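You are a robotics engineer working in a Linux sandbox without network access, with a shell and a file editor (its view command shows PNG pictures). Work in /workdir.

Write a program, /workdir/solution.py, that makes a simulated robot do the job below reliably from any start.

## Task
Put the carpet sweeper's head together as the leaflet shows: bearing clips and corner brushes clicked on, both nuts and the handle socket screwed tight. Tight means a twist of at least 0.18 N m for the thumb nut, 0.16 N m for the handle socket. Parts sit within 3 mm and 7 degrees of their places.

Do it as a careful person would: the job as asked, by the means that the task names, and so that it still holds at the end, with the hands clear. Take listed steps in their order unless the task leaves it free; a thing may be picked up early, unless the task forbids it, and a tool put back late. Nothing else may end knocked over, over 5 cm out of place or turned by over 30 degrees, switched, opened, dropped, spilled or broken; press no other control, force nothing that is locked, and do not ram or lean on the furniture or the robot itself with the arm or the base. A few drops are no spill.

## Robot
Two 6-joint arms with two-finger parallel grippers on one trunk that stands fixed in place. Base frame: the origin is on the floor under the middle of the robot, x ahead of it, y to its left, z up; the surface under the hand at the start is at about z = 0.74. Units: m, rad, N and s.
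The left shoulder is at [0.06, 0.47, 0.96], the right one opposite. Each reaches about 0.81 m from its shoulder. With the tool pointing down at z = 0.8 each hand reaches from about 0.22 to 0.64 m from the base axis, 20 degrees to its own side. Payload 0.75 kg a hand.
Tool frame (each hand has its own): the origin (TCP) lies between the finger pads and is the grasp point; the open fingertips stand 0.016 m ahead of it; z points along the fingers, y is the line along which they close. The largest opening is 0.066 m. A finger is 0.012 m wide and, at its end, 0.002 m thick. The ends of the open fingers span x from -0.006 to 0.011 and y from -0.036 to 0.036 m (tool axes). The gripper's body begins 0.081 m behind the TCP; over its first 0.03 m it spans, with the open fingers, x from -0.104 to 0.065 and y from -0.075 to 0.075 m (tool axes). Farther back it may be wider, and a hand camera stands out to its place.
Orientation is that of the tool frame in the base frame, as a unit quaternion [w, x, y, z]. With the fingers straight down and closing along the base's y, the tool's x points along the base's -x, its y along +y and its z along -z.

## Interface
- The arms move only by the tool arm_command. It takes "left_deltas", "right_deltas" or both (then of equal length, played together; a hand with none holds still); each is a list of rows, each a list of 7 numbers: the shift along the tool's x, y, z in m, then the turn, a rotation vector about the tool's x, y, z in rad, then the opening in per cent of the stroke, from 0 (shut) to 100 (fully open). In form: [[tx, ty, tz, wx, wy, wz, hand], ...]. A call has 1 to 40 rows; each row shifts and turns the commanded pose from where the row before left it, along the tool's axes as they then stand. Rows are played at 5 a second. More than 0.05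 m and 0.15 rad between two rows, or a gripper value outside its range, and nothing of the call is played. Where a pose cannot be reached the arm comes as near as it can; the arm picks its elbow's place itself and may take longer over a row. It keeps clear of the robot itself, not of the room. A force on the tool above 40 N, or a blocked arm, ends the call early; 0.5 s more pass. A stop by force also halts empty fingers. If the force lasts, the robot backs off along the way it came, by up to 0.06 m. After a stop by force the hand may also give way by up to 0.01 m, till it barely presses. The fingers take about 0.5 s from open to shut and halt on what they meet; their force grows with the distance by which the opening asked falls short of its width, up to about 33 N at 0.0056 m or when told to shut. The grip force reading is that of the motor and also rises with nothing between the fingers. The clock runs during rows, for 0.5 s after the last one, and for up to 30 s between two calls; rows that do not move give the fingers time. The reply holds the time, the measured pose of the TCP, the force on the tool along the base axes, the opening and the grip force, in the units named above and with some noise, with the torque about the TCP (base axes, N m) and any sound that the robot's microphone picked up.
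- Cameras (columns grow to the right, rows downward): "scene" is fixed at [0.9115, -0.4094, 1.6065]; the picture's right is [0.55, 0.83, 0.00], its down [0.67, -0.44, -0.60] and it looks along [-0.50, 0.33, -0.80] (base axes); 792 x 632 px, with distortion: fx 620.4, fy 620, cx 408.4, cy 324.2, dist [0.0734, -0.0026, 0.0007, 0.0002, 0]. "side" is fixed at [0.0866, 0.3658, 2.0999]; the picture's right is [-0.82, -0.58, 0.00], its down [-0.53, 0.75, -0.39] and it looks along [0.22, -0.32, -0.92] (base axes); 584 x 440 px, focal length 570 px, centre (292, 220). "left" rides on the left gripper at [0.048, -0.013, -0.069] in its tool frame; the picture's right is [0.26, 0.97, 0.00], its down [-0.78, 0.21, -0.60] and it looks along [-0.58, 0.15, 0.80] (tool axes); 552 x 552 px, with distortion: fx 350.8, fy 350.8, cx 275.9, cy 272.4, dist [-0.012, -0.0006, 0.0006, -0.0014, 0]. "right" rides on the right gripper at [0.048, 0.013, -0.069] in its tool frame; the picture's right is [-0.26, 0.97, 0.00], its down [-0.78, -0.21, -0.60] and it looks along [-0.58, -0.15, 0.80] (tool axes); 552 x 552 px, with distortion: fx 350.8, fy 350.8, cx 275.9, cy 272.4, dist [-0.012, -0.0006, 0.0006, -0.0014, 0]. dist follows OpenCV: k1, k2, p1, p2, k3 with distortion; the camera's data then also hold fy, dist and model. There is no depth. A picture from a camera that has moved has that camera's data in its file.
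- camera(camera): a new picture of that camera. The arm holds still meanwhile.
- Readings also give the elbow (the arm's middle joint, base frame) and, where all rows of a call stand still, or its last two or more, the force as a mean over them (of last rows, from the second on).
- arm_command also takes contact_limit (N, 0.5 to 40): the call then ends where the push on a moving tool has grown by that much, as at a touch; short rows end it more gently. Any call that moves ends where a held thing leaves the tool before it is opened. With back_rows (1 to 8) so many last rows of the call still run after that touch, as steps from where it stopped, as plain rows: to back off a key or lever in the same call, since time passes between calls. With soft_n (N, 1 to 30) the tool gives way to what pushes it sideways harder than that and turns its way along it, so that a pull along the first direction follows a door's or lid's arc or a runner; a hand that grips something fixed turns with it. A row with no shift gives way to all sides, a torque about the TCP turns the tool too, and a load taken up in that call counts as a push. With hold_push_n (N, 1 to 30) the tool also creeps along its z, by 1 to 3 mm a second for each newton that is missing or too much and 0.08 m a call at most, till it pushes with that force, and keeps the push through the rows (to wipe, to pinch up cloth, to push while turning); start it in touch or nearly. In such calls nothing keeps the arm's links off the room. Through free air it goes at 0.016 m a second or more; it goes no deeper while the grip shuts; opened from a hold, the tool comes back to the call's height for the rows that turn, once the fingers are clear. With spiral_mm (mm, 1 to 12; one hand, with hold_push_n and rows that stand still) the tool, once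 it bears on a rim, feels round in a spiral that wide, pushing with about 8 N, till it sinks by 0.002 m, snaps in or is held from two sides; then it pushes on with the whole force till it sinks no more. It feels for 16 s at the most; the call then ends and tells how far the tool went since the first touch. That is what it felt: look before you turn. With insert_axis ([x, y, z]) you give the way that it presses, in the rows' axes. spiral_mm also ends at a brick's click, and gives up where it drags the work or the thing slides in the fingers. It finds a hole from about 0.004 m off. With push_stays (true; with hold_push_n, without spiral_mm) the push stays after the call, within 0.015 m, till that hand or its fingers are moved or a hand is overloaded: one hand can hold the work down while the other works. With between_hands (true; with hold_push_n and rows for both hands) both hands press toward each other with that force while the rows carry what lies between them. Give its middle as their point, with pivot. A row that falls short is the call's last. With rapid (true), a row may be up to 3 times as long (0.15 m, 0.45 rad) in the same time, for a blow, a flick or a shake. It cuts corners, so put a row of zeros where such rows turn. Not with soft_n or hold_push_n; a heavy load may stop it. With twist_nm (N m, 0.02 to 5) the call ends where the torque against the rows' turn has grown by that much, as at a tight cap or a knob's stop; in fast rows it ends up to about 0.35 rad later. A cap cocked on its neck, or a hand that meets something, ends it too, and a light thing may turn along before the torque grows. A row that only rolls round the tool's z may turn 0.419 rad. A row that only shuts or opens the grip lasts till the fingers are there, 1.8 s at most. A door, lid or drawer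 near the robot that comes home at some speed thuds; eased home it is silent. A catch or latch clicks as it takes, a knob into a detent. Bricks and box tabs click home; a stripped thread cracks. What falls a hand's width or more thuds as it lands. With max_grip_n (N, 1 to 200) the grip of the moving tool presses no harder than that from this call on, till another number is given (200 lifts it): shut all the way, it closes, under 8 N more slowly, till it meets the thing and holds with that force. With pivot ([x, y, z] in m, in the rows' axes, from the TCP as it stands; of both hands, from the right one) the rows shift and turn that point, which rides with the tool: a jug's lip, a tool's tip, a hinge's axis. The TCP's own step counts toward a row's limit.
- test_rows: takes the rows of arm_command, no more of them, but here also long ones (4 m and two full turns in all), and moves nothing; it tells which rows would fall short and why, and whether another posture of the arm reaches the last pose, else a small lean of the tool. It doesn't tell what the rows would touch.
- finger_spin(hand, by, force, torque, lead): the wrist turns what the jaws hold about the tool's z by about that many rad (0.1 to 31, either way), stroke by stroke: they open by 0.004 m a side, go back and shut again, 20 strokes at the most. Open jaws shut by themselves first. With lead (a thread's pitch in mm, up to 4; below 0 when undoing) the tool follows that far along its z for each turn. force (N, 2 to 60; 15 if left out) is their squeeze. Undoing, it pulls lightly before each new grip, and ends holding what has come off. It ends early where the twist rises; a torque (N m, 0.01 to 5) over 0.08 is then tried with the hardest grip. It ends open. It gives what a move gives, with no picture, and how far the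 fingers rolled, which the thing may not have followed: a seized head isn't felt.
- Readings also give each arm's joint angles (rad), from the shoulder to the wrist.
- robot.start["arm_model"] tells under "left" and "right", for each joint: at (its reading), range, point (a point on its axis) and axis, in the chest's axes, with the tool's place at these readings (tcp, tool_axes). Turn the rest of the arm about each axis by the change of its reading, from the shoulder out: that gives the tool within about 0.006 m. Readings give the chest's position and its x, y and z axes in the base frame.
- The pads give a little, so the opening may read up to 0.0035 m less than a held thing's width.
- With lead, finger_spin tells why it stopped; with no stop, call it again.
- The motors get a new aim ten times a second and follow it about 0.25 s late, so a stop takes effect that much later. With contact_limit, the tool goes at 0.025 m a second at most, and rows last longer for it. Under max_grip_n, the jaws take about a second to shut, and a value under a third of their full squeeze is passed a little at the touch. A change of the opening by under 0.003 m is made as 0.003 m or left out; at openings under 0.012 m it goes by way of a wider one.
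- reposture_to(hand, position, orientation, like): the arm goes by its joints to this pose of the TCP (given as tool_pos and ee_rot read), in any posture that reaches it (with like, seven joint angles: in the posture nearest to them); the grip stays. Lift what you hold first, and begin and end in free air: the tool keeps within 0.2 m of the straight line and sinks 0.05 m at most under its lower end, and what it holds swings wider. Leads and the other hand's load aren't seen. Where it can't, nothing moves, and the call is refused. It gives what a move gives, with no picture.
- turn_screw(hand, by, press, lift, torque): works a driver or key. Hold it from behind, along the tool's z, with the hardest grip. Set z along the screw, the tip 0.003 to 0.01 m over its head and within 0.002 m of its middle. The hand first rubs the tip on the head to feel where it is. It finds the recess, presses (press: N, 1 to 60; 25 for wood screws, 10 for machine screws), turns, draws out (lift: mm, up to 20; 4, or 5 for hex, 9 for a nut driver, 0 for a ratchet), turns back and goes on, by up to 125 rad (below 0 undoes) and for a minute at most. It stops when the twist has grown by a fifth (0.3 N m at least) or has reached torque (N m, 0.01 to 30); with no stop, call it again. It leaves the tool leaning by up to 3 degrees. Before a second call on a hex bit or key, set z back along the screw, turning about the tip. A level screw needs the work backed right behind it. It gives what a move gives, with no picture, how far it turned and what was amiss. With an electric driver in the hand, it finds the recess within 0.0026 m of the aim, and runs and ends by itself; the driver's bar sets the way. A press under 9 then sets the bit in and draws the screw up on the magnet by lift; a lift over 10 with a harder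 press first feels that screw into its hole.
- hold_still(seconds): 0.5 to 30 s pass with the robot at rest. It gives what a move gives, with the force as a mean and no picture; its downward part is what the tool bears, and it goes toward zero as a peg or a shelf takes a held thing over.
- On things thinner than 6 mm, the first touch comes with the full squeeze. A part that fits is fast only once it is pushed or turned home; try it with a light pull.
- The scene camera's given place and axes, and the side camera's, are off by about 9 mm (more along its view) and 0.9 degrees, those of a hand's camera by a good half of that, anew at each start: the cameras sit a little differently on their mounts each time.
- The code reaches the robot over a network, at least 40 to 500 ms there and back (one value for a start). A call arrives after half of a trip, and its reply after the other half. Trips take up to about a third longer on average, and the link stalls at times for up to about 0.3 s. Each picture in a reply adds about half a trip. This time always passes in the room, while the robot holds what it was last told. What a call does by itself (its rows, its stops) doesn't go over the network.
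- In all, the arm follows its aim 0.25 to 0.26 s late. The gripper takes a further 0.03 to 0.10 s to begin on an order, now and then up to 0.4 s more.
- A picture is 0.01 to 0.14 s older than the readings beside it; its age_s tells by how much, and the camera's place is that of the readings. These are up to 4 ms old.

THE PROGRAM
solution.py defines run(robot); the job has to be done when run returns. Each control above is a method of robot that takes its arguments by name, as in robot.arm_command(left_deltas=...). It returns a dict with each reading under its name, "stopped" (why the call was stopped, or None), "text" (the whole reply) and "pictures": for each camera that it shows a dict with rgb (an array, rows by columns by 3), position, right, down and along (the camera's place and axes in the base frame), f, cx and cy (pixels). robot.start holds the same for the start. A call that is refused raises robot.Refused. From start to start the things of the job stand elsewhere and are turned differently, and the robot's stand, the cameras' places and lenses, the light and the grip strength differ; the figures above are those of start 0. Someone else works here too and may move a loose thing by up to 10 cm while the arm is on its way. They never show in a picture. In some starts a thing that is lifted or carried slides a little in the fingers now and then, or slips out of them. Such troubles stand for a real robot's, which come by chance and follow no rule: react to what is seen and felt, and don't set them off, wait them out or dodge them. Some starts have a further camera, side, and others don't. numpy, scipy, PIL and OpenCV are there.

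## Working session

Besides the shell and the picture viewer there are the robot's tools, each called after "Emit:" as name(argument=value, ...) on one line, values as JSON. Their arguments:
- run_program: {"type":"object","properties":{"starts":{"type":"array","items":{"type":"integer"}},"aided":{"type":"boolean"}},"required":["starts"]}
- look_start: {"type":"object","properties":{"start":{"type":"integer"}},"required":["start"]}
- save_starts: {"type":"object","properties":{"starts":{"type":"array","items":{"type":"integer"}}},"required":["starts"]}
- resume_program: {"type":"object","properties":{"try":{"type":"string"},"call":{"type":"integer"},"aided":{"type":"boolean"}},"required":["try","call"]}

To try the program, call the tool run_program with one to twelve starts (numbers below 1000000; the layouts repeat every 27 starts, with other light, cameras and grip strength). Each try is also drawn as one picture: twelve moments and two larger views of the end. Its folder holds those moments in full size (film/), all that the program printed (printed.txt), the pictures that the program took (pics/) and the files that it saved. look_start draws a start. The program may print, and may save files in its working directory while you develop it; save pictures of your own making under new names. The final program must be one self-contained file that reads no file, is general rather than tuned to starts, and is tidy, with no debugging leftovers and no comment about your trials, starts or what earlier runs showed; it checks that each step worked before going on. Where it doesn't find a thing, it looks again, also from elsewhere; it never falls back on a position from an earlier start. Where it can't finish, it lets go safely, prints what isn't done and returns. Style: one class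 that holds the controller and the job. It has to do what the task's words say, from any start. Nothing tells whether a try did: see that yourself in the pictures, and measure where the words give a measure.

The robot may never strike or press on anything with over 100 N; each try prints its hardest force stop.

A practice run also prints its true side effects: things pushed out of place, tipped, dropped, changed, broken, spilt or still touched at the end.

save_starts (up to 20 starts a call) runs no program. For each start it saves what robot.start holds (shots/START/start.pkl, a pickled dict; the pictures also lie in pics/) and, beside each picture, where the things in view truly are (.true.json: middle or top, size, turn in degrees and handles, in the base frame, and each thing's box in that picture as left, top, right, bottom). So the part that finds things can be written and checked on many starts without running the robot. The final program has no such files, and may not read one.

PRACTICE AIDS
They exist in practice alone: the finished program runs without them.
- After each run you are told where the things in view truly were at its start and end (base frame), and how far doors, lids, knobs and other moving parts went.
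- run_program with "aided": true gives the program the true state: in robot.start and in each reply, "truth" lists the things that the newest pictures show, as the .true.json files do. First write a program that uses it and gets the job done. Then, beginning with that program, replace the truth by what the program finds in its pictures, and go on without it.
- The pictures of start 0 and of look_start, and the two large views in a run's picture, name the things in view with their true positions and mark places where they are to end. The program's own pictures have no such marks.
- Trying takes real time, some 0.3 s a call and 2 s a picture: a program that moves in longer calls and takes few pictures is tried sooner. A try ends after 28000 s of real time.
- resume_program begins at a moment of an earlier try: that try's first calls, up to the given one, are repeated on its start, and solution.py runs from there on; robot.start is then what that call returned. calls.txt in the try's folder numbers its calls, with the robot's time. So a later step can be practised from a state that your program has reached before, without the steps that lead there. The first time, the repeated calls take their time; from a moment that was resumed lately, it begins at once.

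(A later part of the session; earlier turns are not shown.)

```bash
cd /workdir; cat src/sight.py src/seek.py
```

```text
from scipy.spatial.transform import Rotation
from belief import *
from vision import *
from models import *
from detect import *

HANDS = ('right', 'left')
LENS = {hand: pose([0.0478, s * 0.0128, -0.0692], rot(rotvec(np.array(
    [[-s * 0.2557, 0.9667, 0], [-0.776, -s * 0.205, -0.5966], [-0.5766, -s * 0.1535, 0.8025]]).T)))
    for hand, s in zip(HANDS, (1, -1))}


class Sight:
    def __init__(self, robot):
        self.robot, self.reply, self.belief = robot, robot.start, Belief()
        self.focus, self.missed_at, self.anywhere, self.anyhow = None, None, False, False
        self.tint, self.astray = dict.fromkeys(HANDS), set(HANDS)
        self.rng = np.random.default_rng(0)
        reset = self.belief.reset
        self.board = Body('board', np.eye(4), shape=SHAPES['board'])
        place = pose([-0.56, 0.025, -0.748])
        vague = spread([0.07, 0.07, 0.006], [0.003, 0.003, 0.05])
        self.base = reset(Body('base', place), carried(place) @ vague @ carried(place).T)
        self.room = Body('room', np.eye(4), shape=SHAPES['room'])
        self.platform = Body('platform', np.eye(4), self.base, SHAPES['platform'])
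        self.frame = reset(Body('frame', np.eye(4), shape=SHAPES['frame']), spread([7e-4, 7e-4, 2e-4], [0.001, 0.001, 0.005]))
        self.arm, self.lens, self.palm, self.fingers = {}, {}, {}, {}
        self.parts = [reset(Part(name), spread(0.1, 1)) for name, kind in KINDS.items() for _ in kind.seats]
        for hand in HANDS:
            arm = self.arm[hand] = reset(Arm(hand, self.base, ik(hand, self.measured(hand))), Arm.DOUBT)
            self.lens[hand] = reset(Body('lens', LENS[hand], arm), spread([0.0035, 0.0035, 0.006], 0.006))
            self.palm[hand] = Body('palm', np.eye(4), arm, SHAPES['palm'])
            self.fingers[hand] = [Body('finger', np.eye(4), arm, SHAPES[side]) for side in BOTH]
        self.take(robot.start)

    def measured(self, hand):
        return pose(self.reply[hand + '_tool_pos'], quat_matrix(self.reply[hand + '_ee_rot']))

    def listen(self, reply):
        """Counts the clicks that the part in focus makes."""
        if self.focus:
            self.focus.clicks += sum(reply['text'].partition('heard:')[2].count(sound) for sound in ('snap', 'click'))
        return reply

    def take(self, reply):
        """Takes in the readings of a reply."""
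        self.reply = self.listen(reply)
        for hand in HANDS:
            self.belief.move(self.arm[hand], ik(hand, self.measured(hand)))
            for finger, side in zip(self.fingers[hand], BOTH):
                finger.local = pose([0, side * reply[hand + '_width'] / 2, 0])
        return reply

    def bodies(self):
        hands = [body for hand in HANDS for body in (*self.fingers[hand], self.palm[hand])]
        return [self.board, self.frame, *(part for part in self.parts if part.known), *hands, self.room, self.platform]

    def picture(self, hand):
        return View(self.listen(self.robot.camera(camera=hand))['pictures'][hand], self.lens[hand], self.tint[hand])

    def standing_parts(self):
        return [part for part in self.parts if part.known and part.parent not in self.arm.values()]

    def scene(self):
        """The board and all that stands on it as one body, and the other bodies."""
        things = [self.board, self.frame, *self.standing_parts()]
        return Body('scene', np.eye(4), shape=Group(things)), [body for body in self.bodies() if body not in things]

    def align(self, view, body, least=0.3, slack=None, loose=None):
        """Corrects the belief by the body's edges, if enough of them are found; gives their share.

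        With slack, the body (or else the loose one) may have been moved by about that much, if that fits clearly better.
        """
        J, others = self.belief.jacobian(body, view.lens), [b for b in self.bodies() if b is not body]
        before = J @ self.belief.P @ J.T + spread(1.5e-4, 0.001)
        step, after, support = view.fit(body, others, before)
        if slack is not None and support is not None:
            share = J[:, self.belief.at[loose or body]]
            wider = before + share @ slack @ share.T
            moved = view.fit(body, others, wider)
            if (moved[2] or 0) > max(support + (0.12 if loose else 0.04), least):
                self.belief.loosen(loose or body, slack)
                before, (step, after, support) = wider, moved
        if support is not None and support > least:
            self.belief.update(J, before, step, after)
        return support

    def find_lens(self, view, hand):
        """Finds how the camera sits on its mount from the outline of the fingers."""
        shifts = np.mgrid[-12:12.1:1.5, -12:12.1:1.5, -18:18.1:3].reshape(3, -1).T / 1000
        grey, score = cv2.GaussianBlur(view.hue[..., 2], (0, 0), 1.5), 0
        for finger in self.fingers[hand]:
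            edges = Edges(view, finger.shape, finger.T, self.fingers[hand], most=60)
            out = edges.normal * np.diff((edges.sides() != DARK) * 1.0, axis=0).T
            uv = view.pixels(edges.X - shifts[:, None])
            score += np.clip(sample(grey, uv + 4 * out) - sample(grey, uv - 4 * out), -0.2, 0.4).sum(1)
        J = self.belief.jacobian(view.lens, self.arm[hand])[:3]
        self.belief.measure(J, shifts[score.argmax()], np.diag([0.002, 0.002, 0.003]) ** 2)
        for finger in self.fingers[hand]:
            self.align(view, finger)

    def guess_board(self, view, hand, doubt):
        """The step, within a doubt, by which the board agrees best with the colours of its mat and of the frame."""
        uv = view.grid(14)
        uv = uv[np.isinf(view.cast(self.fingers[hand], view.rays(uv))[0])]
        like = np.exp(likeness(sample(view.hue, uv)[:, None], np.arange(12)))
        shares = np.full((3, 12), 0.02)
        shares[0, [TABLE, DARK, MAT]], shares[1, MAT], shares[2, [DARK, MAT]] = (0.6, 0.2, 0.003), 0.8, (0.7, 0.1)
        worth = np.log(like @ shares.T / like.sum(1, keepdims=True) + 0.01)
        centre, width, rays, eye = np.zeros(6), 2 * doubt, view.rays(uv), view.T[:3, 3]
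        for count in (1500, 600) + (300,) * 8:
            steps = self.rng.multivariate_normal(centre, width, count)
            R = Rotation.from_rotvec(steps[:, 3:]).as_matrix()
            d, e = rays @ R, (eye - steps[:, None, :3]) @ R
            mat, top = (np.abs(e[..., :2] + d[..., :2] * (z - e[..., 2:]) / np.minimum(d[..., 2:], -0.01) - [x, 0])
                        for x, z in ((-0.06, 0), (0, 0.025)))
            area = np.where((top < (0.098, 0.107)).all(2), 2, (mat < (0.18, 0.44)).all(2))
            score = worth[np.arange(len(uv)), area].sum(1) / 6 - ((steps @ np.linalg.inv(doubt)) * steps).sum(1) / 2
            best = steps[np.argsort(-score)[:40]]
            centre, width = best.mean(0), 1.3 * np.cov(best.T) + 0.1 * width
        return centre

    def find_board(self, view, hand, least, landmark):
        """Searches a view widely for the scene. If it and a landmark in it agree better than least, the arm is placed anew."""
        J, arm, (scene, others) = self.belief.jacobian(self.board, view.lens), self.arm[hand], self.scene()
        play = J[:, self.belief.at[arm]] @ arm.DOUBT @ J[:, self.belief.at[arm]].T
        doubt = J @ self.belief.P @ J.T + play

        def fit(T):
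            for slack in (play / 2 + spread(0.004, 0.01), spread(0.003, 0.015)):
                step, left, support = view.fit(Body('', T, shape=scene.shape), others, slack)
                T = T @ step_of(step)
            rest = [Body('', T, shape=scene.shape), *others]
            if Edges(view, landmark, T, rest).count < 100:
                return 0, T, None
            firm = np.linalg.inv(left) - np.linalg.inv(slack) + np.eye(6)
            return min(support or 0, view.fit(Body('', T, shape=landmark), rest, spread(0.001, 0.005))[2] or 0), T, firm

        steps = [self.guess_board(view, hand, doubt), np.zeros(6), *self.rng.multivariate_normal(np.zeros(6), doubt, 8)]
        support, T, firm = max((fit(step_of(step)) for step in steps), key=lambda found: found[0])
        if support > least:
            self.belief.loosen(arm, arm.DOUBT / 4)
            self.belief.loosen(self.base, self.shove())
            camera, noise = inv(T) @ view.T, np.linalg.inv(firm) + spread(0.002, 0.005)
            for _ in range(2):
                self.belief.measure(self.belief.jacobian(self.board, view.lens), gap(np.eye(4), view.T @ inv(camera)), noise)
        return support > least

    def orient(self, hand):
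        """Takes a picture with a hand of which little is known, and finds from the frame where the hand stands."""
        self.tint[hand] = None
        view = self.picture(hand)
        self.find_lens(view, hand)
        if self.find_board(view, hand, 0.45, self.frame.shape):
            self.align(view, self.board)
            self.align(view, self.frame)
            self.tint[hand] = view.tint
            self.astray.discard(hand)

    def place(self, view, hand):
        """Whether the view agrees with where the hand is thought to stand, if need be after a search."""
        scene, others = self.scene()
        if Edges(view, scene.shape, scene.T, others).count < 60 or (self.align(view, scene, 1) or 0) > 0.55:
            return True
        agreement = self.align(view, scene, 0.5, self.shove(), self.base) or 0
        return agreement > 0.5 or self.find_board(view, hand, max(0.5, agreement + 0.08), Group([self.board, self.frame])) or agreement > 0.38

    def shove(self):
        """By how much the base may seem to have moved when the board was pushed."""
        return carried(self.base.T) @ spread([0.003, 0.003, 5e-4], [0.001, 0.001, 0.008]) @ carried(self.base.T).T

    def see(self, hand):
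        """Takes a picture and corrects the belief by all that it shows."""
        view = self.picture(hand)
        if self.reply[hand + '_width'] > 0.02:
            for finger in self.fingers[hand]:
                self.align(view, finger, 0.45)
        view.placed = self.place(view, hand)
        self.astray = self.astray - {hand} if view.placed else self.astray | {hand}
        if view.placed:
            if (self.align(view, self.board, 0.6) or 1) <= 0.6:
                self.align(view, self.board, 0.4, self.shove(), self.base)
            self.align(view, self.frame, 0.4)
        for part in sorted((part for part in self.parts if part.known), key=lambda part: -part.shape.radius):
            self.belief.loosen(part, spread(5e-5, 5e-4))
            self.track(view, part)
        return view

    def track(self, view, part):
        """Follows a part in a view. The socket's seams tell which way round it lies."""
        slack = None
        if part.parent in self.arm.values():
            slack = carried(part.local) @ spread([0.003, 2e-4, 0.003], [0.01, 0.12, 0.01]) @ carried(part.local).T
        elif part.threaded:
            slack = spread([3e-4, 3e-4, 0.003], 0.002, part.T)
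        elif part is self.focus:
            slack = spread([0.003, 0.003, 0.001], [0.03, 0.03, 0.08], part.T)
        before, part.support = part.support, self.align(view, part, 0.4 if part.parent else 0.48, slack)
        if part.parent in self.arm.values() and (part.support or 1) < max((before or 0) - 0.1, 0.5):
            self.swivel(view, part, slack)
        if (part.support or 0) > 0.48 and not part.parent:
            self.settle(part)
            if part.kind == 'socket':
                turned = part.T @ pose(R=rx(np.pi))
                part.sense += view.seams(part.T) - view.seams(turned)
                if part.sense < 0:
                    part.local, part.sense = turned, -part.sense
                    self.belief.reset(part, spread(0.001, 0.02))

    def swivel(self, view, part, slack):
        """Looks whether a held part has swung round between the fingers."""
        pinch, others = pose([0.003, 0, 0.012]), [body for body in self.bodies() if body is not part]
        turned = [pinch @ pose(R=ry(angle)) @ inv(pinch) @ part.local for angle in (-0.7, -0.35, 0.35, 0.7)]
        fits = [view.fit(Body('', local, part.parent, part.shape), others, slack) for local in turned]
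        (step, _, support), local = max(zip(fits, turned), key=lambda pair: pair[0][2] or 0)
        if (support or 0) > max(part.support + 0.08, 0.5):
            part.local = local @ step_of(step)
            self.belief.reset(part, slack / 4 + spread(1e-4, 0.001))
            part.support = self.align(view, part, 0.4)

    def settle(self, part):
        """A part that seems to lie about flat on the mat or on the table does lie flat there."""
        flat = lying_flat(part.kind, part.T, 0.0025)
        if flat is not None:
            rows = np.kron(np.eye(2), flat[:3, :3])[2:5]
            self.belief.measure(rows @ self.belief.jacobian(part), rows @ gap(part.T, flat), np.diag([2e-4, 0.004, 0.004]) ** 2)

    def adopt(self, part, T, view, doubt=0.002):
        """Takes the part to lie at T, where the view shows it."""
        if part.kind == 'roller':
            T = T @ pose(R=ry(math.atan2(T[2, 0], T[2, 2])))
        part.parent, part.local, part.known, part.sense = None, T, True, 0.0
        self.belief.reset(part, spread(doubt, min(25, 1 / part.shape.radius) * doubt))
        self.settle(part)
        self.track(view, part)

    def choose(self, pool, lost, least=0.75):
        """Gives each lost part the best of the pool's poses that no other part takes up."""
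        chosen = {}
        for grade, kind, T in sorted(pool, key=lambda entry: -entry[0]):
            part = next((part for part in lost if part.kind == kind and part not in chosen), None)
            body = Body(kind, T, shape=SHAPES[kind])
            taken = [other for _, other in chosen.values()] + [other for other in self.parts if other.known]
            if part and grade > least and not any(body.overlaps(other) for other in taken):
                chosen[part] = grade, body
        return chosen

    def within(self, P):
        """Whether points are over the table where parts are laid out; once one was not there, anywhere over it."""
        x, y, _ = np.moveaxis(apply(inv(self.room.T), P), -1, 0)
        far, left = (np.where(np.abs(y) > 0.27, 0.3, 0.2), 0.66) if self.anywhere else (0.132, 0.46)
        return (x > -0.29) & (x < far) & (y > -0.66) & (y < left) | (on_mat(P) > -0.01)

    def stock(self, view, pool, lost):
        """Adds to the pool where the view may show the lost parts, the large ones first."""
        for large in (True, False):
            kinds = {part.kind for part in lost if (part.shape.radius > 0.04 or part.kind == 'wheel') == large}
            if kinds:
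                found = [body for _, body in self.choose(pool, lost).values() if body.kind not in kinds and not large]
                search = Search(view, self.bodies() + found, self.anyhow)
                for kind in sorted(kinds):
                    for cradle in (T for T in KINDS[kind].cradles if view.shows(view.project(T[:3, 3]))):
                        grade, T = search.grade(kind, cradle)
                        if grade > 0.7 + 0.16 * search.fallen and math.dist(T[:3, 3], cradle[:3, 3]) < 0.005:
                            pool.append((grade + 0.3, kind, cradle))
                    for seat in (T for T in KINDS[kind].seats if search.fallen and view.shows(view.project(T[:3, 3]))):
                        for height in (0, KINDS[kind].entry / 2):
                            grade, T = search.grade(kind, pose([0, 0, height]) @ self.frame.T @ seat)
                            pool.append((grade, kind, T))
                    if self.anywhere or KINDS[kind].stands:
                        pool += [(grade, kind, T) for grade, T in search.find(kind, self.within)]
from plan import *

SWEEPS = (0.3, [0.15, 0, -1]), (0.25, [0.3, 0.4, -1]), (0.2, [0, -0.4, -1]), (0.3, [0.4, -0.2, -1]), (0.2, [-0.2, 0.2, -1])


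class Missing(Trouble):
    """A part is nowhere to be seen."""


class Seek(Plan):
    def look_at(self, point, distance, along=-UP):
        """A view of the point by the hand that gets there best; None if neither gets one that shows where it is."""
        options = [self.viewpoint(hand, point, distance, unit(along)) for hand in HANDS if not self.load(hand)]
        for cost, hand, q in sorted(options, key=lambda option: option[0]):
            if cost < np.inf:
                self.opening[hand] = OPEN
                with contextlib.suppress(Trouble):
                    self.travel(hand, q)
                    if (view := self.see(hand)).placed:
                        return view

    def reorient(self):
        """Lets each hand that has lost its bearings look at the frame."""
        for hand in [hand for hand in HANDS if hand in self.astray]:
            point, self.opening[hand] = self.rng.normal(size=3) * [0.03, 0.03, 0], OPEN
            cost, _, q = self.viewpoint(hand, point, 0.3, unit([0.5, -SHOULDER[hand][1], -1]))
            if cost < np.inf:
                self.travel(hand, q)
                self.orient(hand)
            if hand in self.astray:
                raise Trouble(f'the {hand} camera does not find the board')

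    def lost(self):
        return [part for part in self.parts if not part.known]

    def examine(self, kind, T):
        """Looks closely, from up to three sides, at where a part of this kind seems to be, and adopts what lies there."""
        radius, point, searches, pool, fallen = SHAPES[kind].radius, T[:3, 3], [], [], self.anyhow
        kinds = sorted({part.kind for part in self.lost() if part.kind == kind or max(radius, part.shape.radius) < 0.035})
        side = np.array([0.8, 0.6 * np.sign(-point[1] - 0.05), 0])
        for enough in (1.3, 1.1, 0.72 if fallen else 0.85):
            view = self.look_at(point, 0.13 + 1.2 * radius, 0.45 * side - UP)
            side = rz(2.2) @ side
            if view is None or not kinds:
                continue
            searches.append(Search(view, self.bodies(), fallen))
            pool += [(kind, T)] * (kind in kinds) + [(name, found[1]) for name in kinds for found in searches[-1].find(
                name, lambda P: np.linalg.norm((P - point)[..., :2], axis=-1) < radius + 0.025, 2, 3)]
            graded = []
            for name, pose_found in pool:
                fits = [search.grade(name, pose_found, fallen) for search in searches]
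                graded.append((np.mean([fit[0] for fit in fits]), name, fits[-1][1]))
            chosen = self.choose(graded, self.lost(), 0.65 if fallen else 0.75)
            if not chosen and len(searches) > 1 or max((entry[0] for entry in graded), default=0) < 0.45:
                return
            for part, (grade, body) in list(chosen.items())[:1]:
                if grade > enough:
                    askew = fallen and lying_flat(part.kind, body.T, 0.0025) is None
                    self.adopt(part, body.T, view, 0.005 if askew else 0.002)
                    return askew and self.look_at(body.T[:3, 3], 0.13 + 1.2 * radius, 0.45 * side - UP)

    def seek(self):
        """Looks over the table for the lost parts; then from other sides, anywhere and in any pose."""
        centre = np.array([-0.1, -0.25, 0]) if self.missed_at is None else self.missed_at * [1, 1, 0]
        for number, (distance, along) in enumerate(SWEEPS):
            if not self.lost():
                return
            self.anywhere, self.anyhow = self.anywhere or number > 0, self.anyhow or number > 2
            spots, examined = np.mgrid[-0.27:0.3:0.03, -0.63:0.64:0.03, :1].reshape(3, -1).T, []
            spots = spots[self.within(spots)]
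            while len(spots) and self.lost():
                first = spots[(np.linalg.norm(spots - centre, axis=1) - 3 * np.minimum(on_mat(spots) + 0.05, 0)).argmin()]
                middle = spots[np.linalg.norm(spots - first, axis=1) < distance / 2].mean(0)
                view = self.look_at(middle, distance, along)
                seen = (np.linalg.norm(spots - middle, axis=1) < 0.06) | np.all(spots == first, axis=1)
                if view:
                    rays, uv = spots + 0.01 * UP - view.T[:3, 3], view.project(spots)
                    hidden = view.cast([body for body in self.bodies() if body.parent in self.arm.values()], rays, -0.006)[0] < 1
                    seen |= ~hidden & np.all(np.abs(uv - view.c) < 0.43 * view.size, axis=1) & (np.linalg.norm(rays, axis=1) < 1.5 * distance)
                    self.take_stock(view, examined)
                spots = spots[~seen]
        if self.lost():
            raise Missing(f'the {self.lost()[0].kind} is not to be found')

    def take_stock(self, view, examined):
        """Adopts the lost parts that the view shows in their cradles, and examines the others that it may show."""
        pool, loose = [], []
        self.stock(view, pool, self.lost())
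        for part, (grade, body) in self.choose(pool, self.lost(), 0.58 if self.anyhow else 0.75).items():
            if any(T is body.local for T in KINDS[part.kind].cradles):
                self.adopt(part, body.T, view, 0.0007)
            elif grade > 0.75 or all(math.dist(body.T[:3, 3], point) > 0.02 for point in examined):
                loose.append(body)
        for body in loose:
            if not any(body.overlaps(part) for part in self.parts if part.known):
                examined.append(body.T[:3, 3])
                self.examine(body.kind, body.T)
```

```bash
cd /workdir; cat src/motion.py src/plan.py
```

```text
import collections
import contextlib
from sight import *

OPEN, WOUND = 0.066, -2.65
COMPLIANCE = np.array([3.5, 3.55, 2, 9, 6, 9]) / 1000
Move = collections.namedtuple('Move', 'hand grip width goal seat')


class Trouble(Exception):
    """A step didn't go as planned."""


def lag(hand, q, way):
    """How far ahead of its reading each soft joint has to be aimed while it turns the given way."""
    load = loads(hand, q)
    friction = np.array([2, 8, 5.5, 2, 2, 2.8]) + np.abs(load) * [0, 1.9, 0, 5, 7, 0]
    return (way * friction - load * [0, 3.55, 2, 9, 6, 0]) / 1000


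def between(A, B, share):
    return pose(A[:3, 3] + share * (B[:3, 3] - A[:3, 3]), A[:3, :3] @ rot(share * gap(A, B)[3:]))


def raised(T, height):
    return pose([0, 0, height]) @ T


def eased(count):
    """Shares of a way, row by row, that begin and end gently."""
    speed = np.minimum(np.minimum(np.arange(1, count + 1) / 2, (np.arange(count, 0, -1) / 3.5) ** 1.5), 1)
    return np.cumsum(speed) / speed.sum()


class Motion(Sight):
    def __init__(self, robot):
        super().__init__(robot)
        self.aim, self.goal, self.way, self.trim = {}, {}, {}, {}
        self.tied, self.halt = False, None
        self.opening = {hand: self.reply[hand + '_width'] for hand in HANDS}

    def anchor(self, hand):
        """Gives the arm an aim that is known exactly, and at which it stays where it is."""
        q = self.arm[hand].q
        aim = q + lag(hand, q, 0)
        T = fk(hand, aim)
        turn = np.roll(Rotation.from_matrix(T[:3, :3]).as_quat(), 1)
        self.take(self.robot.reposture_to(hand=hand, position=T[:3, 3].tolist(), orientation=turn.tolist()))
        self.aim[hand], self.goal[hand], self.way[hand], self.trim[hand] = aim, q, np.zeros(6), np.zeros(6)

    def send(self, aims, **options):
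        """Plays rows of joint aims, split up where they are too long. True if nothing stopped them."""
        steps, last = [], {hand: self.aim[hand] for hand in aims}
        for row in zip(*aims.values()):
            row = dict(zip(aims, row))
            sizes = [np.linalg.norm(gap(fk(hand, last[hand]), fk(hand, row[hand])).reshape(2, 3), axis=1) for hand in aims]
            rolls = all(np.array_equal(row[hand][:5], last[hand][:5]) for hand in aims)
            count = int(np.max(np.array(sizes) / [0.047, 0.41 if rolls else 0.14])) + 1
            steps += [{hand: last[hand] + (row[hand] - last[hand]) * (i + 1) / count for hand in aims} for i in range(count)]
            last = row
        for first in range(0, len(steps), 40):
            rows = {hand + '_deltas': [] for hand in aims}
            for step in steps[first:first + 40]:
                for hand, q in step.items():
                    row = gap(fk(hand, self.aim[hand]), fk(hand, q)).round(12).tolist()
                    rows[hand + '_deltas'].append(row + [min(100.0, 100 * self.opening[hand] / OPEN)])
                    self.aim[hand] = q
            reply = self.take(self.robot.arm_command(**rows, **options))
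            if reply['stopped'] or 'now the measured' in reply['text']:
                self.halt = reply['stopped'] or 'an arm fell short'
                for hand in aims:
                    self.anchor(hand)
                return False
        return True

    def standing(self, hand):
        """The joint readings, but for the small wobble of the tool about its point."""
        q, T = self.arm[hand].q, self.measured(hand)
        play = lag(hand, q, 1) - lag(hand, q, 0)
        wobble = np.linalg.pinv(np.linalg.inv(jacobian(hand, q))[:, 3:] / play[:, None]) @ ((q - self.goal[hand]) / play)
        return ik(hand, pose(T[:3, 3], rot(-wobble) @ T[:3, :3]))

    def drive(self, paths, learn=0.6, push=0.0, **options):
        """Takes the joints' readings along paths, aiming ahead by what they lag, and by a downward push in N."""
        aims = {}
        for hand, path in paths.items():
            q, aims[hand] = self.standing(hand), []
            for goal, force in zip(path, np.broadcast_to(push, len(path))):
                self.trim[hand] *= math.exp(-np.linalg.norm(goal - q) / 0.3)
                self.way[hand] += (np.sign(goal - q) - self.way[hand]) * (1 - np.exp(-np.abs(goal - q) / 0.001))
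                aims[hand].append(goal + lag(hand, goal, self.way[hand]) + self.trim[hand] - force * COMPLIANCE * jacobian(hand, goal)[2])
                q = self.goal[hand] = goal
        if not self.send(aims, **options):
            return False
        for hand, path in paths.items():
            self.trim[hand] += learn * np.clip(path[-1] - self.standing(hand), -0.01, 0.01)
        return True

    def angles(self, hand, T):
        q = self.arm[hand].angles(T)
        if not reaches(hand, fk(hand, q), -0.003):
            raise Trouble(f'the {hand} arm does not reach')
        return q

    def line(self, hand, T, step=0.02):
        """Joint path along a straight line to T."""
        start, end = fk(hand, self.standing(hand)), fk(hand, self.angles(hand, T))
        size = np.linalg.norm(gap(start, end).reshape(2, 3), axis=1) / [step, 6 * step]
        count = int(size.max() + min(2.5, 1.5 * size.max())) + 1
        return [ik(hand, between(start, end, share)) for share in eased(count)]

    def go(self, paths, **options):
        """Drives along paths that ought to be free."""
        if not self.drive(paths, **options):
            raise Trouble(self.halt)

    def shift(self, hand, T, step=0.02, **options):
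        self.go({hand: self.line(hand, T, step)}, **options)

    def grip(self, hand, opening, **options):
        """Opens or shuts the fingers, and gives their width."""
        if abs(opening - self.opening[hand]) > 0.001:
            self.opening[hand] = opening
            self.send({hand: [self.aim[hand]]}, **options)
        return self.reply[hand + '_width']

    def roll(self, hand, angle, step=0.4, **options):
        """Turns the last joint alone to an angle. True if nothing stopped it."""
        self.goal[hand] = np.append(self.goal[hand][:5], angle)
        angles = np.linspace(self.aim[hand][5], angle, int(abs(angle - self.aim[hand][5]) / step) + 2)[1:]
        return self.send({hand: [np.append(self.aim[hand][:5], turned) for turned in angles]}, **options)

    def load(self, hand):
        return next((part for part in self.parts if part.parent is self.arm[hand]), None)

    def clearance(self, hand, T, opening, obstacles, most=0.02, load=None):
        """How near to the obstacles the hand and its load would be at T; without an opening, all but the fingers."""
        moving = [Body('', T @ pose([0, side * opening / 2, 0]), shape=SHAPES[side]) for side in BOTH if opening is not None]
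        moving += [Body('', T @ body.local, shape=body.shape) for body in (self.palm[hand], load) if body]
        return min(a.apart(b, most) for a in moving for b in obstacles)

    def around(self, hand):
        """All that the hand could run into."""
        return [body for body in self.bodies() if body.parent is not self.arm[hand]]

    def fixed(self):
        """All that doesn't move with the hands."""
        return [body for body in self.bodies() if body.parent not in self.arm.values()]

    def width(self, hand):
        return max(self.opening[hand], self.reply[hand + '_width'])

    def above(self, hand, T, least=0.0):
        """The lowest pose over T at which the hand and its load are clear of everything."""
        for height in np.arange(least, 0.12, 0.005):
            if self.clearance(hand, raised(T, height), self.width(hand), self.fixed(), 0.01, self.load(hand)) >= 0.01:
                return raised(T, height)
        return raised(T, 0.05)

    def rise(self, hand, least=0.02, step=0.012):
        T = self.above(hand, self.arm[hand].T, least)
        while not reaches(hand, fk(hand, self.arm[hand].angles(T)), -0.003) and T[2, 3] > self.arm[hand].T[2, 3]:
            T = raised(T, -0.005)
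        self.shift(hand, T, step, learn=0)

    def route(self, hand, goal):
        """A joint path to the goal that goes up, across and down, as low as is safe."""
        arm, start, load = self.arm[hand], self.standing(hand), self.load(hand)
        obstacles, mat = self.around(hand), inv(self.base.T)[2, 3]

        def over(q, height, inward):
            T = fk(hand, q)
            T = raised(T, max(0, mat + height - T[2, 3]))
            T[:2, 3] += inward * (SHOULDER[hand][:2] * [6, 0.55] - T[:2, 3])
            wrist = T[:3, 3] - HAND * T[:3, 2] - SHOULDER[hand]
            T[:2, 3] -= unit(wrist[:2]) * max(0, math.hypot(*wrist[:2]) - math.sqrt(max(0.595 ** 2 - wrist[2] ** 2, 0)))
            return ik(hand, T)

        def room(q):
            return self.clearance(hand, self.base.T @ fk(hand, arm.bent(q)), self.width(hand), obstacles, load=load)

        near = min(room(start), room(goal), 0.02) - 0.003
        for spare, inward, height in itertools.product((0.02, 0.004), (0, 0.3, 0.8), (0, 0.08, 0.11, 0.14, 0.18, 0.23, 0.29)):
            corners = start, over(start, height, 0), over(start, height, inward), over(goal, height, inward), over(goal, height, 0), goal
            if np.isnan(corners).any():
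                continue
            path = np.vstack([np.linspace(a, b, int(np.abs(b - a).max() / 0.03) + 2)[1:] for a, b in zip(corners, corners[1:])])
            path = np.vstack([start, path])
            poses = [fk(hand, q) for q in path]
            sizes = np.array([np.linalg.norm(gap(a, b).reshape(2, 3), axis=1) for a, b in zip(poses, poses[1:])])
            time = np.concatenate([[0], np.cumsum((sizes / [0.036, 0.125]).max(1) + 1e-6)])
            path = np.column_stack([np.interp(eased(int(time[-1]) + 3) * time[-1], time, joint) for joint in path.T])
            ends = np.array([min(math.dist(fk(hand, q)[:2, 3], T[:2, 3]) for T in (poses[0], poses[-1])) for q in path])
            if all(room(path[i]) >= min(near + 0.5 * ends[i], spare) for i in self.rng.permutation(len(path))):
                return path
        raise Trouble(f'no free way for the {hand} arm')

    def travel(self, hand, goal):
        """Moves through free air to joint readings, with the other arm out of the way."""
        other = HANDS[hand == 'right']
        if abs(self.measured(other)[1, 3] - fk(hand, goal)[1, 3]) < 0.4 and not self.tied:
            self.park(other)
        self.go({hand: self.route(hand, goal)})
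        self.anchor(hand)

    def park(self, hand):
        side = 1 if hand == 'left' else -1
        goal = ik(hand, pose([0.36, side * 0.47, 0.99], ry(np.pi)))
        if np.abs(goal - self.arm[hand].q).max() > 0.1:
            self.go({hand: self.route(hand, goal)})

    def viewpoint(self, hand, point, distance, along):
        """Joint readings from which the hand's camera sees a point from about this far along this line, after their cost."""
        count, arm = 3000, self.arm[hand]
        line = unit(along + self.rng.normal(size=(count, 3)) * self.rng.choice([0.03, 0.15, 0.4], (count, 1)))
        far = distance * np.exp(np.abs(self.rng.normal(size=count)) * self.rng.choice([-0.08, 0.15, 0.4], count))
        across = unit(np.cross(line, self.rng.normal(size=(count, 3))))
        T = np.tile(np.eye(4), (count, 1, 1))
        T[:, :3, :3], T[:, :3, 3] = np.stack([across, np.cross(line, across), line], -1) @ rx(-0.2), point - line * far[:, None]
        T = T @ inv(self.lens[hand].local)
        read = inv(self.base.T) @ T
        cost = 6 * (1 - line @ along) + 3 * np.log(far / distance) ** 2 + 0.2 * (1 + T[:, 2, 2])
        cost += 0.06 * np.linalg.norm(ik(hand, read) - arm.q, axis=1)
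        cost[~reaches(hand, read, 0.014) | (T[:, 2, 2] > -0.35) | ((read[:, 0, 3] < 0.26) & (read[:, 2, 3] < 0.93))] = np.inf
        for i in np.argsort(cost)[:300]:
            if cost[i] < np.inf and self.clearance(hand, T[i], OPEN, self.fixed(), 0.03) >= 0.03:
                return cost[i], hand, arm.angles(T[i])
        return np.inf, hand, None
from motion import *


class Plan(Motion):
    def free_places(self, part):
        """Poses in which the part can be put down, and their costs: the more room around it, the better."""
        kind, others = KINDS[part.kind], [body for body in (self.board, self.frame, *self.standing_parts()) if body is not part]
        if not kind.stands:
            free = [T for T in kind.cradles if not any(Body('', T, shape=part.shape).overlaps(other) for other in others[2:])]
            return np.array(free).reshape(-1, 4, 4), np.zeros(len(free))
        others += [Body('brush', T, shape=SHAPES['brush']) for T in KINDS['brush'].seats]
        cell, size, eye = 0.004, (120, 250), np.array([0, 0, 10.0])
        corner = self.board.shape.middle[:2] - np.multiply(size, cell / 2)
        grid = (np.indices(size).transpose(1, 2, 0) + 0.5) * cell + corner
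        rays = np.insert(grid.reshape(-1, 2), 2, -eye[2], axis=1)
        depth = np.min([body.shape.cast(apply(inv(body.T), eye), rays @ body.T[:3, :3], -0.001)[0] for body in (*others, self.room, self.platform)], axis=0)
        inside = np.min([0.18, 0.44] - np.abs(grid - self.board.shape.middle[:2]), axis=-1)
        free = ((1 - depth.reshape(size)) * eye[2] < 0.003) & (inside > 0.015 - 0.3 * part.shape.radius)
        room = (cv2.distanceTransform(free.astype(np.uint8), cv2.DIST_L2, 5) - 0.5) * cell
        spots, shape = grid[::2, ::2][(np.minimum(room, inside - 0.013) > 0.012)[::2, ::2]], part.shape
        body = np.stack(np.meshgrid(*(np.linspace(a, b, int((b - a) / 0.012) + 2) for a, b in zip(shape.low, shape.high))), -1).reshape(-1, 3)
        places, gaps = [], []
        for rest, period in kind.rests[:kind.stands]:
            yaws = range(0, max(period, 1), 15)
            count = min(600, 600000 // (len(yaws) * len(kind.turns) * len(kind.grips)))
            for yaw in yaws:
                T = shape.resting(rz(math.radians(yaw)) @ rest, np.zeros(3))
                cells = ((np.unique(apply(T, body)[:, :2].round(4), axis=0) + spots[:, None] - corner) // cell).astype(int)
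                left = room[cells[..., 0].clip(0, size[0] - 1), cells[..., 1].clip(0, size[1] - 1)].min(1)
                for i in self.rng.permutation(np.flatnonzero(left > 0.006))[:count]:
                    places.append(pose([*spots[i], 0]) @ T)
                    gaps.append(left[i])
        return np.array(places).reshape(-1, 4, 4), 0.6 * np.maximum(1 - np.array(gaps) / 0.035, 0)

    def loose(self):
        """The parts that lie about and could as well lie elsewhere."""
        return [part for part in self.standing_parts() if not part.done and not part.threaded]

    def obstructed(self, part, seat):
        """Whether a loose part lies where this one has to come down onto its seat."""
        ways = [Body('', raised(self.frame.T @ seat, height), shape=part.shape) for height in (0, 0.012, 0.024)]
        return any(body.apart(other, 0.007) < 0.007 for other in self.loose() if other is not part for body in ways)

    def strain(self, hand, T, base):
        """A cost for each tool pose, while the base stands at this pose: upright, near and level is best."""
        cost = 1.5 * (1 + T[..., 2, 2]) + 2 * np.abs(T[..., 2, 1])
        T = inv(base) @ T
        palm = T[..., :3, 3] - 0.1 * T[..., :3, 2]
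        good = (cost < 1.2) & (np.abs(T[..., 2, 1]) < 0.3) & (T[..., 0, 3] > 0.222) & ((palm[..., 0] > 0.255) | (palm[..., 2] > 0.93))
        good[good] = reaches(hand, T[good], 0.012)
        return np.where(good, cost + 12 * np.maximum(stretch(hand, T) - 0.555, 0) + 40 * np.maximum(0.26 - T[..., 0, 3], 0), np.inf)

    def cramped(self, points, base, margin=0.0):
        """Whether points of the board are close to the robot or to the wall, while the base stands at this pose."""
        points = apply(inv(base), points)
        return (points[..., 0] < 0.265 + margin) | (apply(inv(self.room.T) @ self.base.T, points)[..., 1] < margin - 0.585)

    def table(self, part, places, base):
        """The cost of each grip of each hand on the part at each of the places, in each of its equal turns."""
        kind = KINDS[part.kind]
        held = kind.turns[:, None] @ kind.grips
        tips = np.array([[x, y, z, 1] for x, z in ((0.0086, 0.016), (-0.0014, 0.015), (0.068, -0.062), (-0.09, -0.085)) for y in (0,)]).T
        costs = np.empty((len(places), len(HANDS), *held.shape[:2]), np.float32)
        for first in range(0, len(places), 100):
            T = places[first:first + 100, None, None] @ held
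            floor = (places[first:first + 100, 2, :3] @ part.shape.corners.T).min(1) + places[first:first + 100, 2, 3]
            clear = (T[..., 2, :] @ tips - [0, 0, 0.012, 0.012]).min(-1) > floor[:, None, None] + 0.0007
            for i, hand in enumerate(HANDS):
                costs[first:first + 100, i] = np.where(clear, self.strain(hand, T, base) + kind.costs / 2, np.inf)
        return costs

    def gape(self, hand, T, width, obstacles, most=0.008):
        """How far the fingers may open at T around a thing so wide; None if the hand has no room there."""
        if self.clearance(hand, T, None, obstacles, 0.008) >= 0.008:
            for margin in (most, 0.005, 0.003):
                opening = min(width + 2 * min(margin, most), OPEN)
                if all(self.clearance(hand, raised(T, h), opening, obstacles, 0.002) > margin / 16 for h in (0, 0.012)):
                    return opening

    def plan(self, part, seat, later=None, shunned=()):
        """The first move of the cheapest way to bring a part to its seat, by putting it down and taking it anew.

        None if there is no way. With later, a pose of the base, the move ends on the mat, far from the shunned poses,
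        and the rest is reckoned from there.
        """
        kind, obstacles = KINDS[part.kind], [body for body in self.fixed() if body is not part]
        if later is None and self.obstructed(part, seat):
            return None
        places, fees = self.free_places(part)
        if part.kind in ('nut', 'socket'):
            shunned = [*shunned, KINDS['brush'].seats[0]]
        for T in shunned:
            fees += 12 * np.exp(-np.linalg.norm(places[:, :2, 3] - T[:2, 3], axis=1) / (part.shape.radius + 0.02))
        fees += 3 * self.cramped(places[:, :3, 3], self.base.T if later is None else later, 0.01)
        places, fees = np.vstack([[part.T, self.frame.T @ seat], places]), np.concatenate([[np.inf, 0], fees + 1])
        costs = self.table(part, places, self.base.T)
        onward = costs if later is None else self.table(part, places, later)
        leaning = -(places[1] @ kind.turns[:, None] @ kind.grips)[..., 2, 2] < math.cos(kind.lean + 0.05)
        costs[1][:, leaning] = onward[1][:, leaning] = np.inf
        least, least_onward, checked = costs.min(2), onward.min(2), set()

        def step(table, values, here):
            """For each hand and grip the best place to go to, and the cost from each of the places here on."""
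            total = table + (values + fees)[:, None, None]
            return total.argmin(0), (table[here] + total.min(0)).reshape(len(table[here]), -1)

        def feasible(place, side, grip):
            turn = costs[place, side, :, grip].argmin()
            if (place, side, turn, grip) not in checked:
                if not self.gape(HANDS[side], places[place] @ kind.turns[turn] @ kind.grips[grip], kind.widths[grip], obstacles):
                    costs[place, side, turn, grip] = np.inf
                    least[place, side, grip] = costs[place, side, :, grip].min()
                    if later is None:
                        least_onward[place, side, grip] = least[place, side, grip]
                    return False
                checked.add((place, side, turn, grip))
            return True

        for _ in range(600):
            values, stages = np.where(np.arange(len(places)) == 1, 0, np.inf), []
            for _ in range(3):
                stages.append(step(least_onward, values, slice(None)))
                values = np.minimum(values, stages[-1][1].min(1))
            if later is not None:
                values = np.where(np.arange(len(places)) == 1, np.inf, np.minimum(values, 20))
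            moves, place = [], 0
            for goals, totals in [step(least, values, slice(1))] + stages[::-1] * (later is None):
                if place != 1 and np.isfinite(totals[place].min()):
                    side, grip = divmod(totals[place].argmin(), len(kind.grips))
                    moves.append((place, side, grip, goals[side, grip]))
                    place = goals[side, grip]
            if not moves:
                return None
            if all(feasible(end, side, grip) for start, side, grip, goal in moves for end in (start, goal)):
                start, side, grip, goal = moves[0]
                first, second = (kind.turns[costs[end, side, :, grip].argmin()] for end in (start, goal))
                return Move(HANDS[side], first @ kind.grips[grip], kind.widths[grip], places[goal] @ second @ inv(first),
                            seat @ second @ inv(first) if goal == 1 else None)
```

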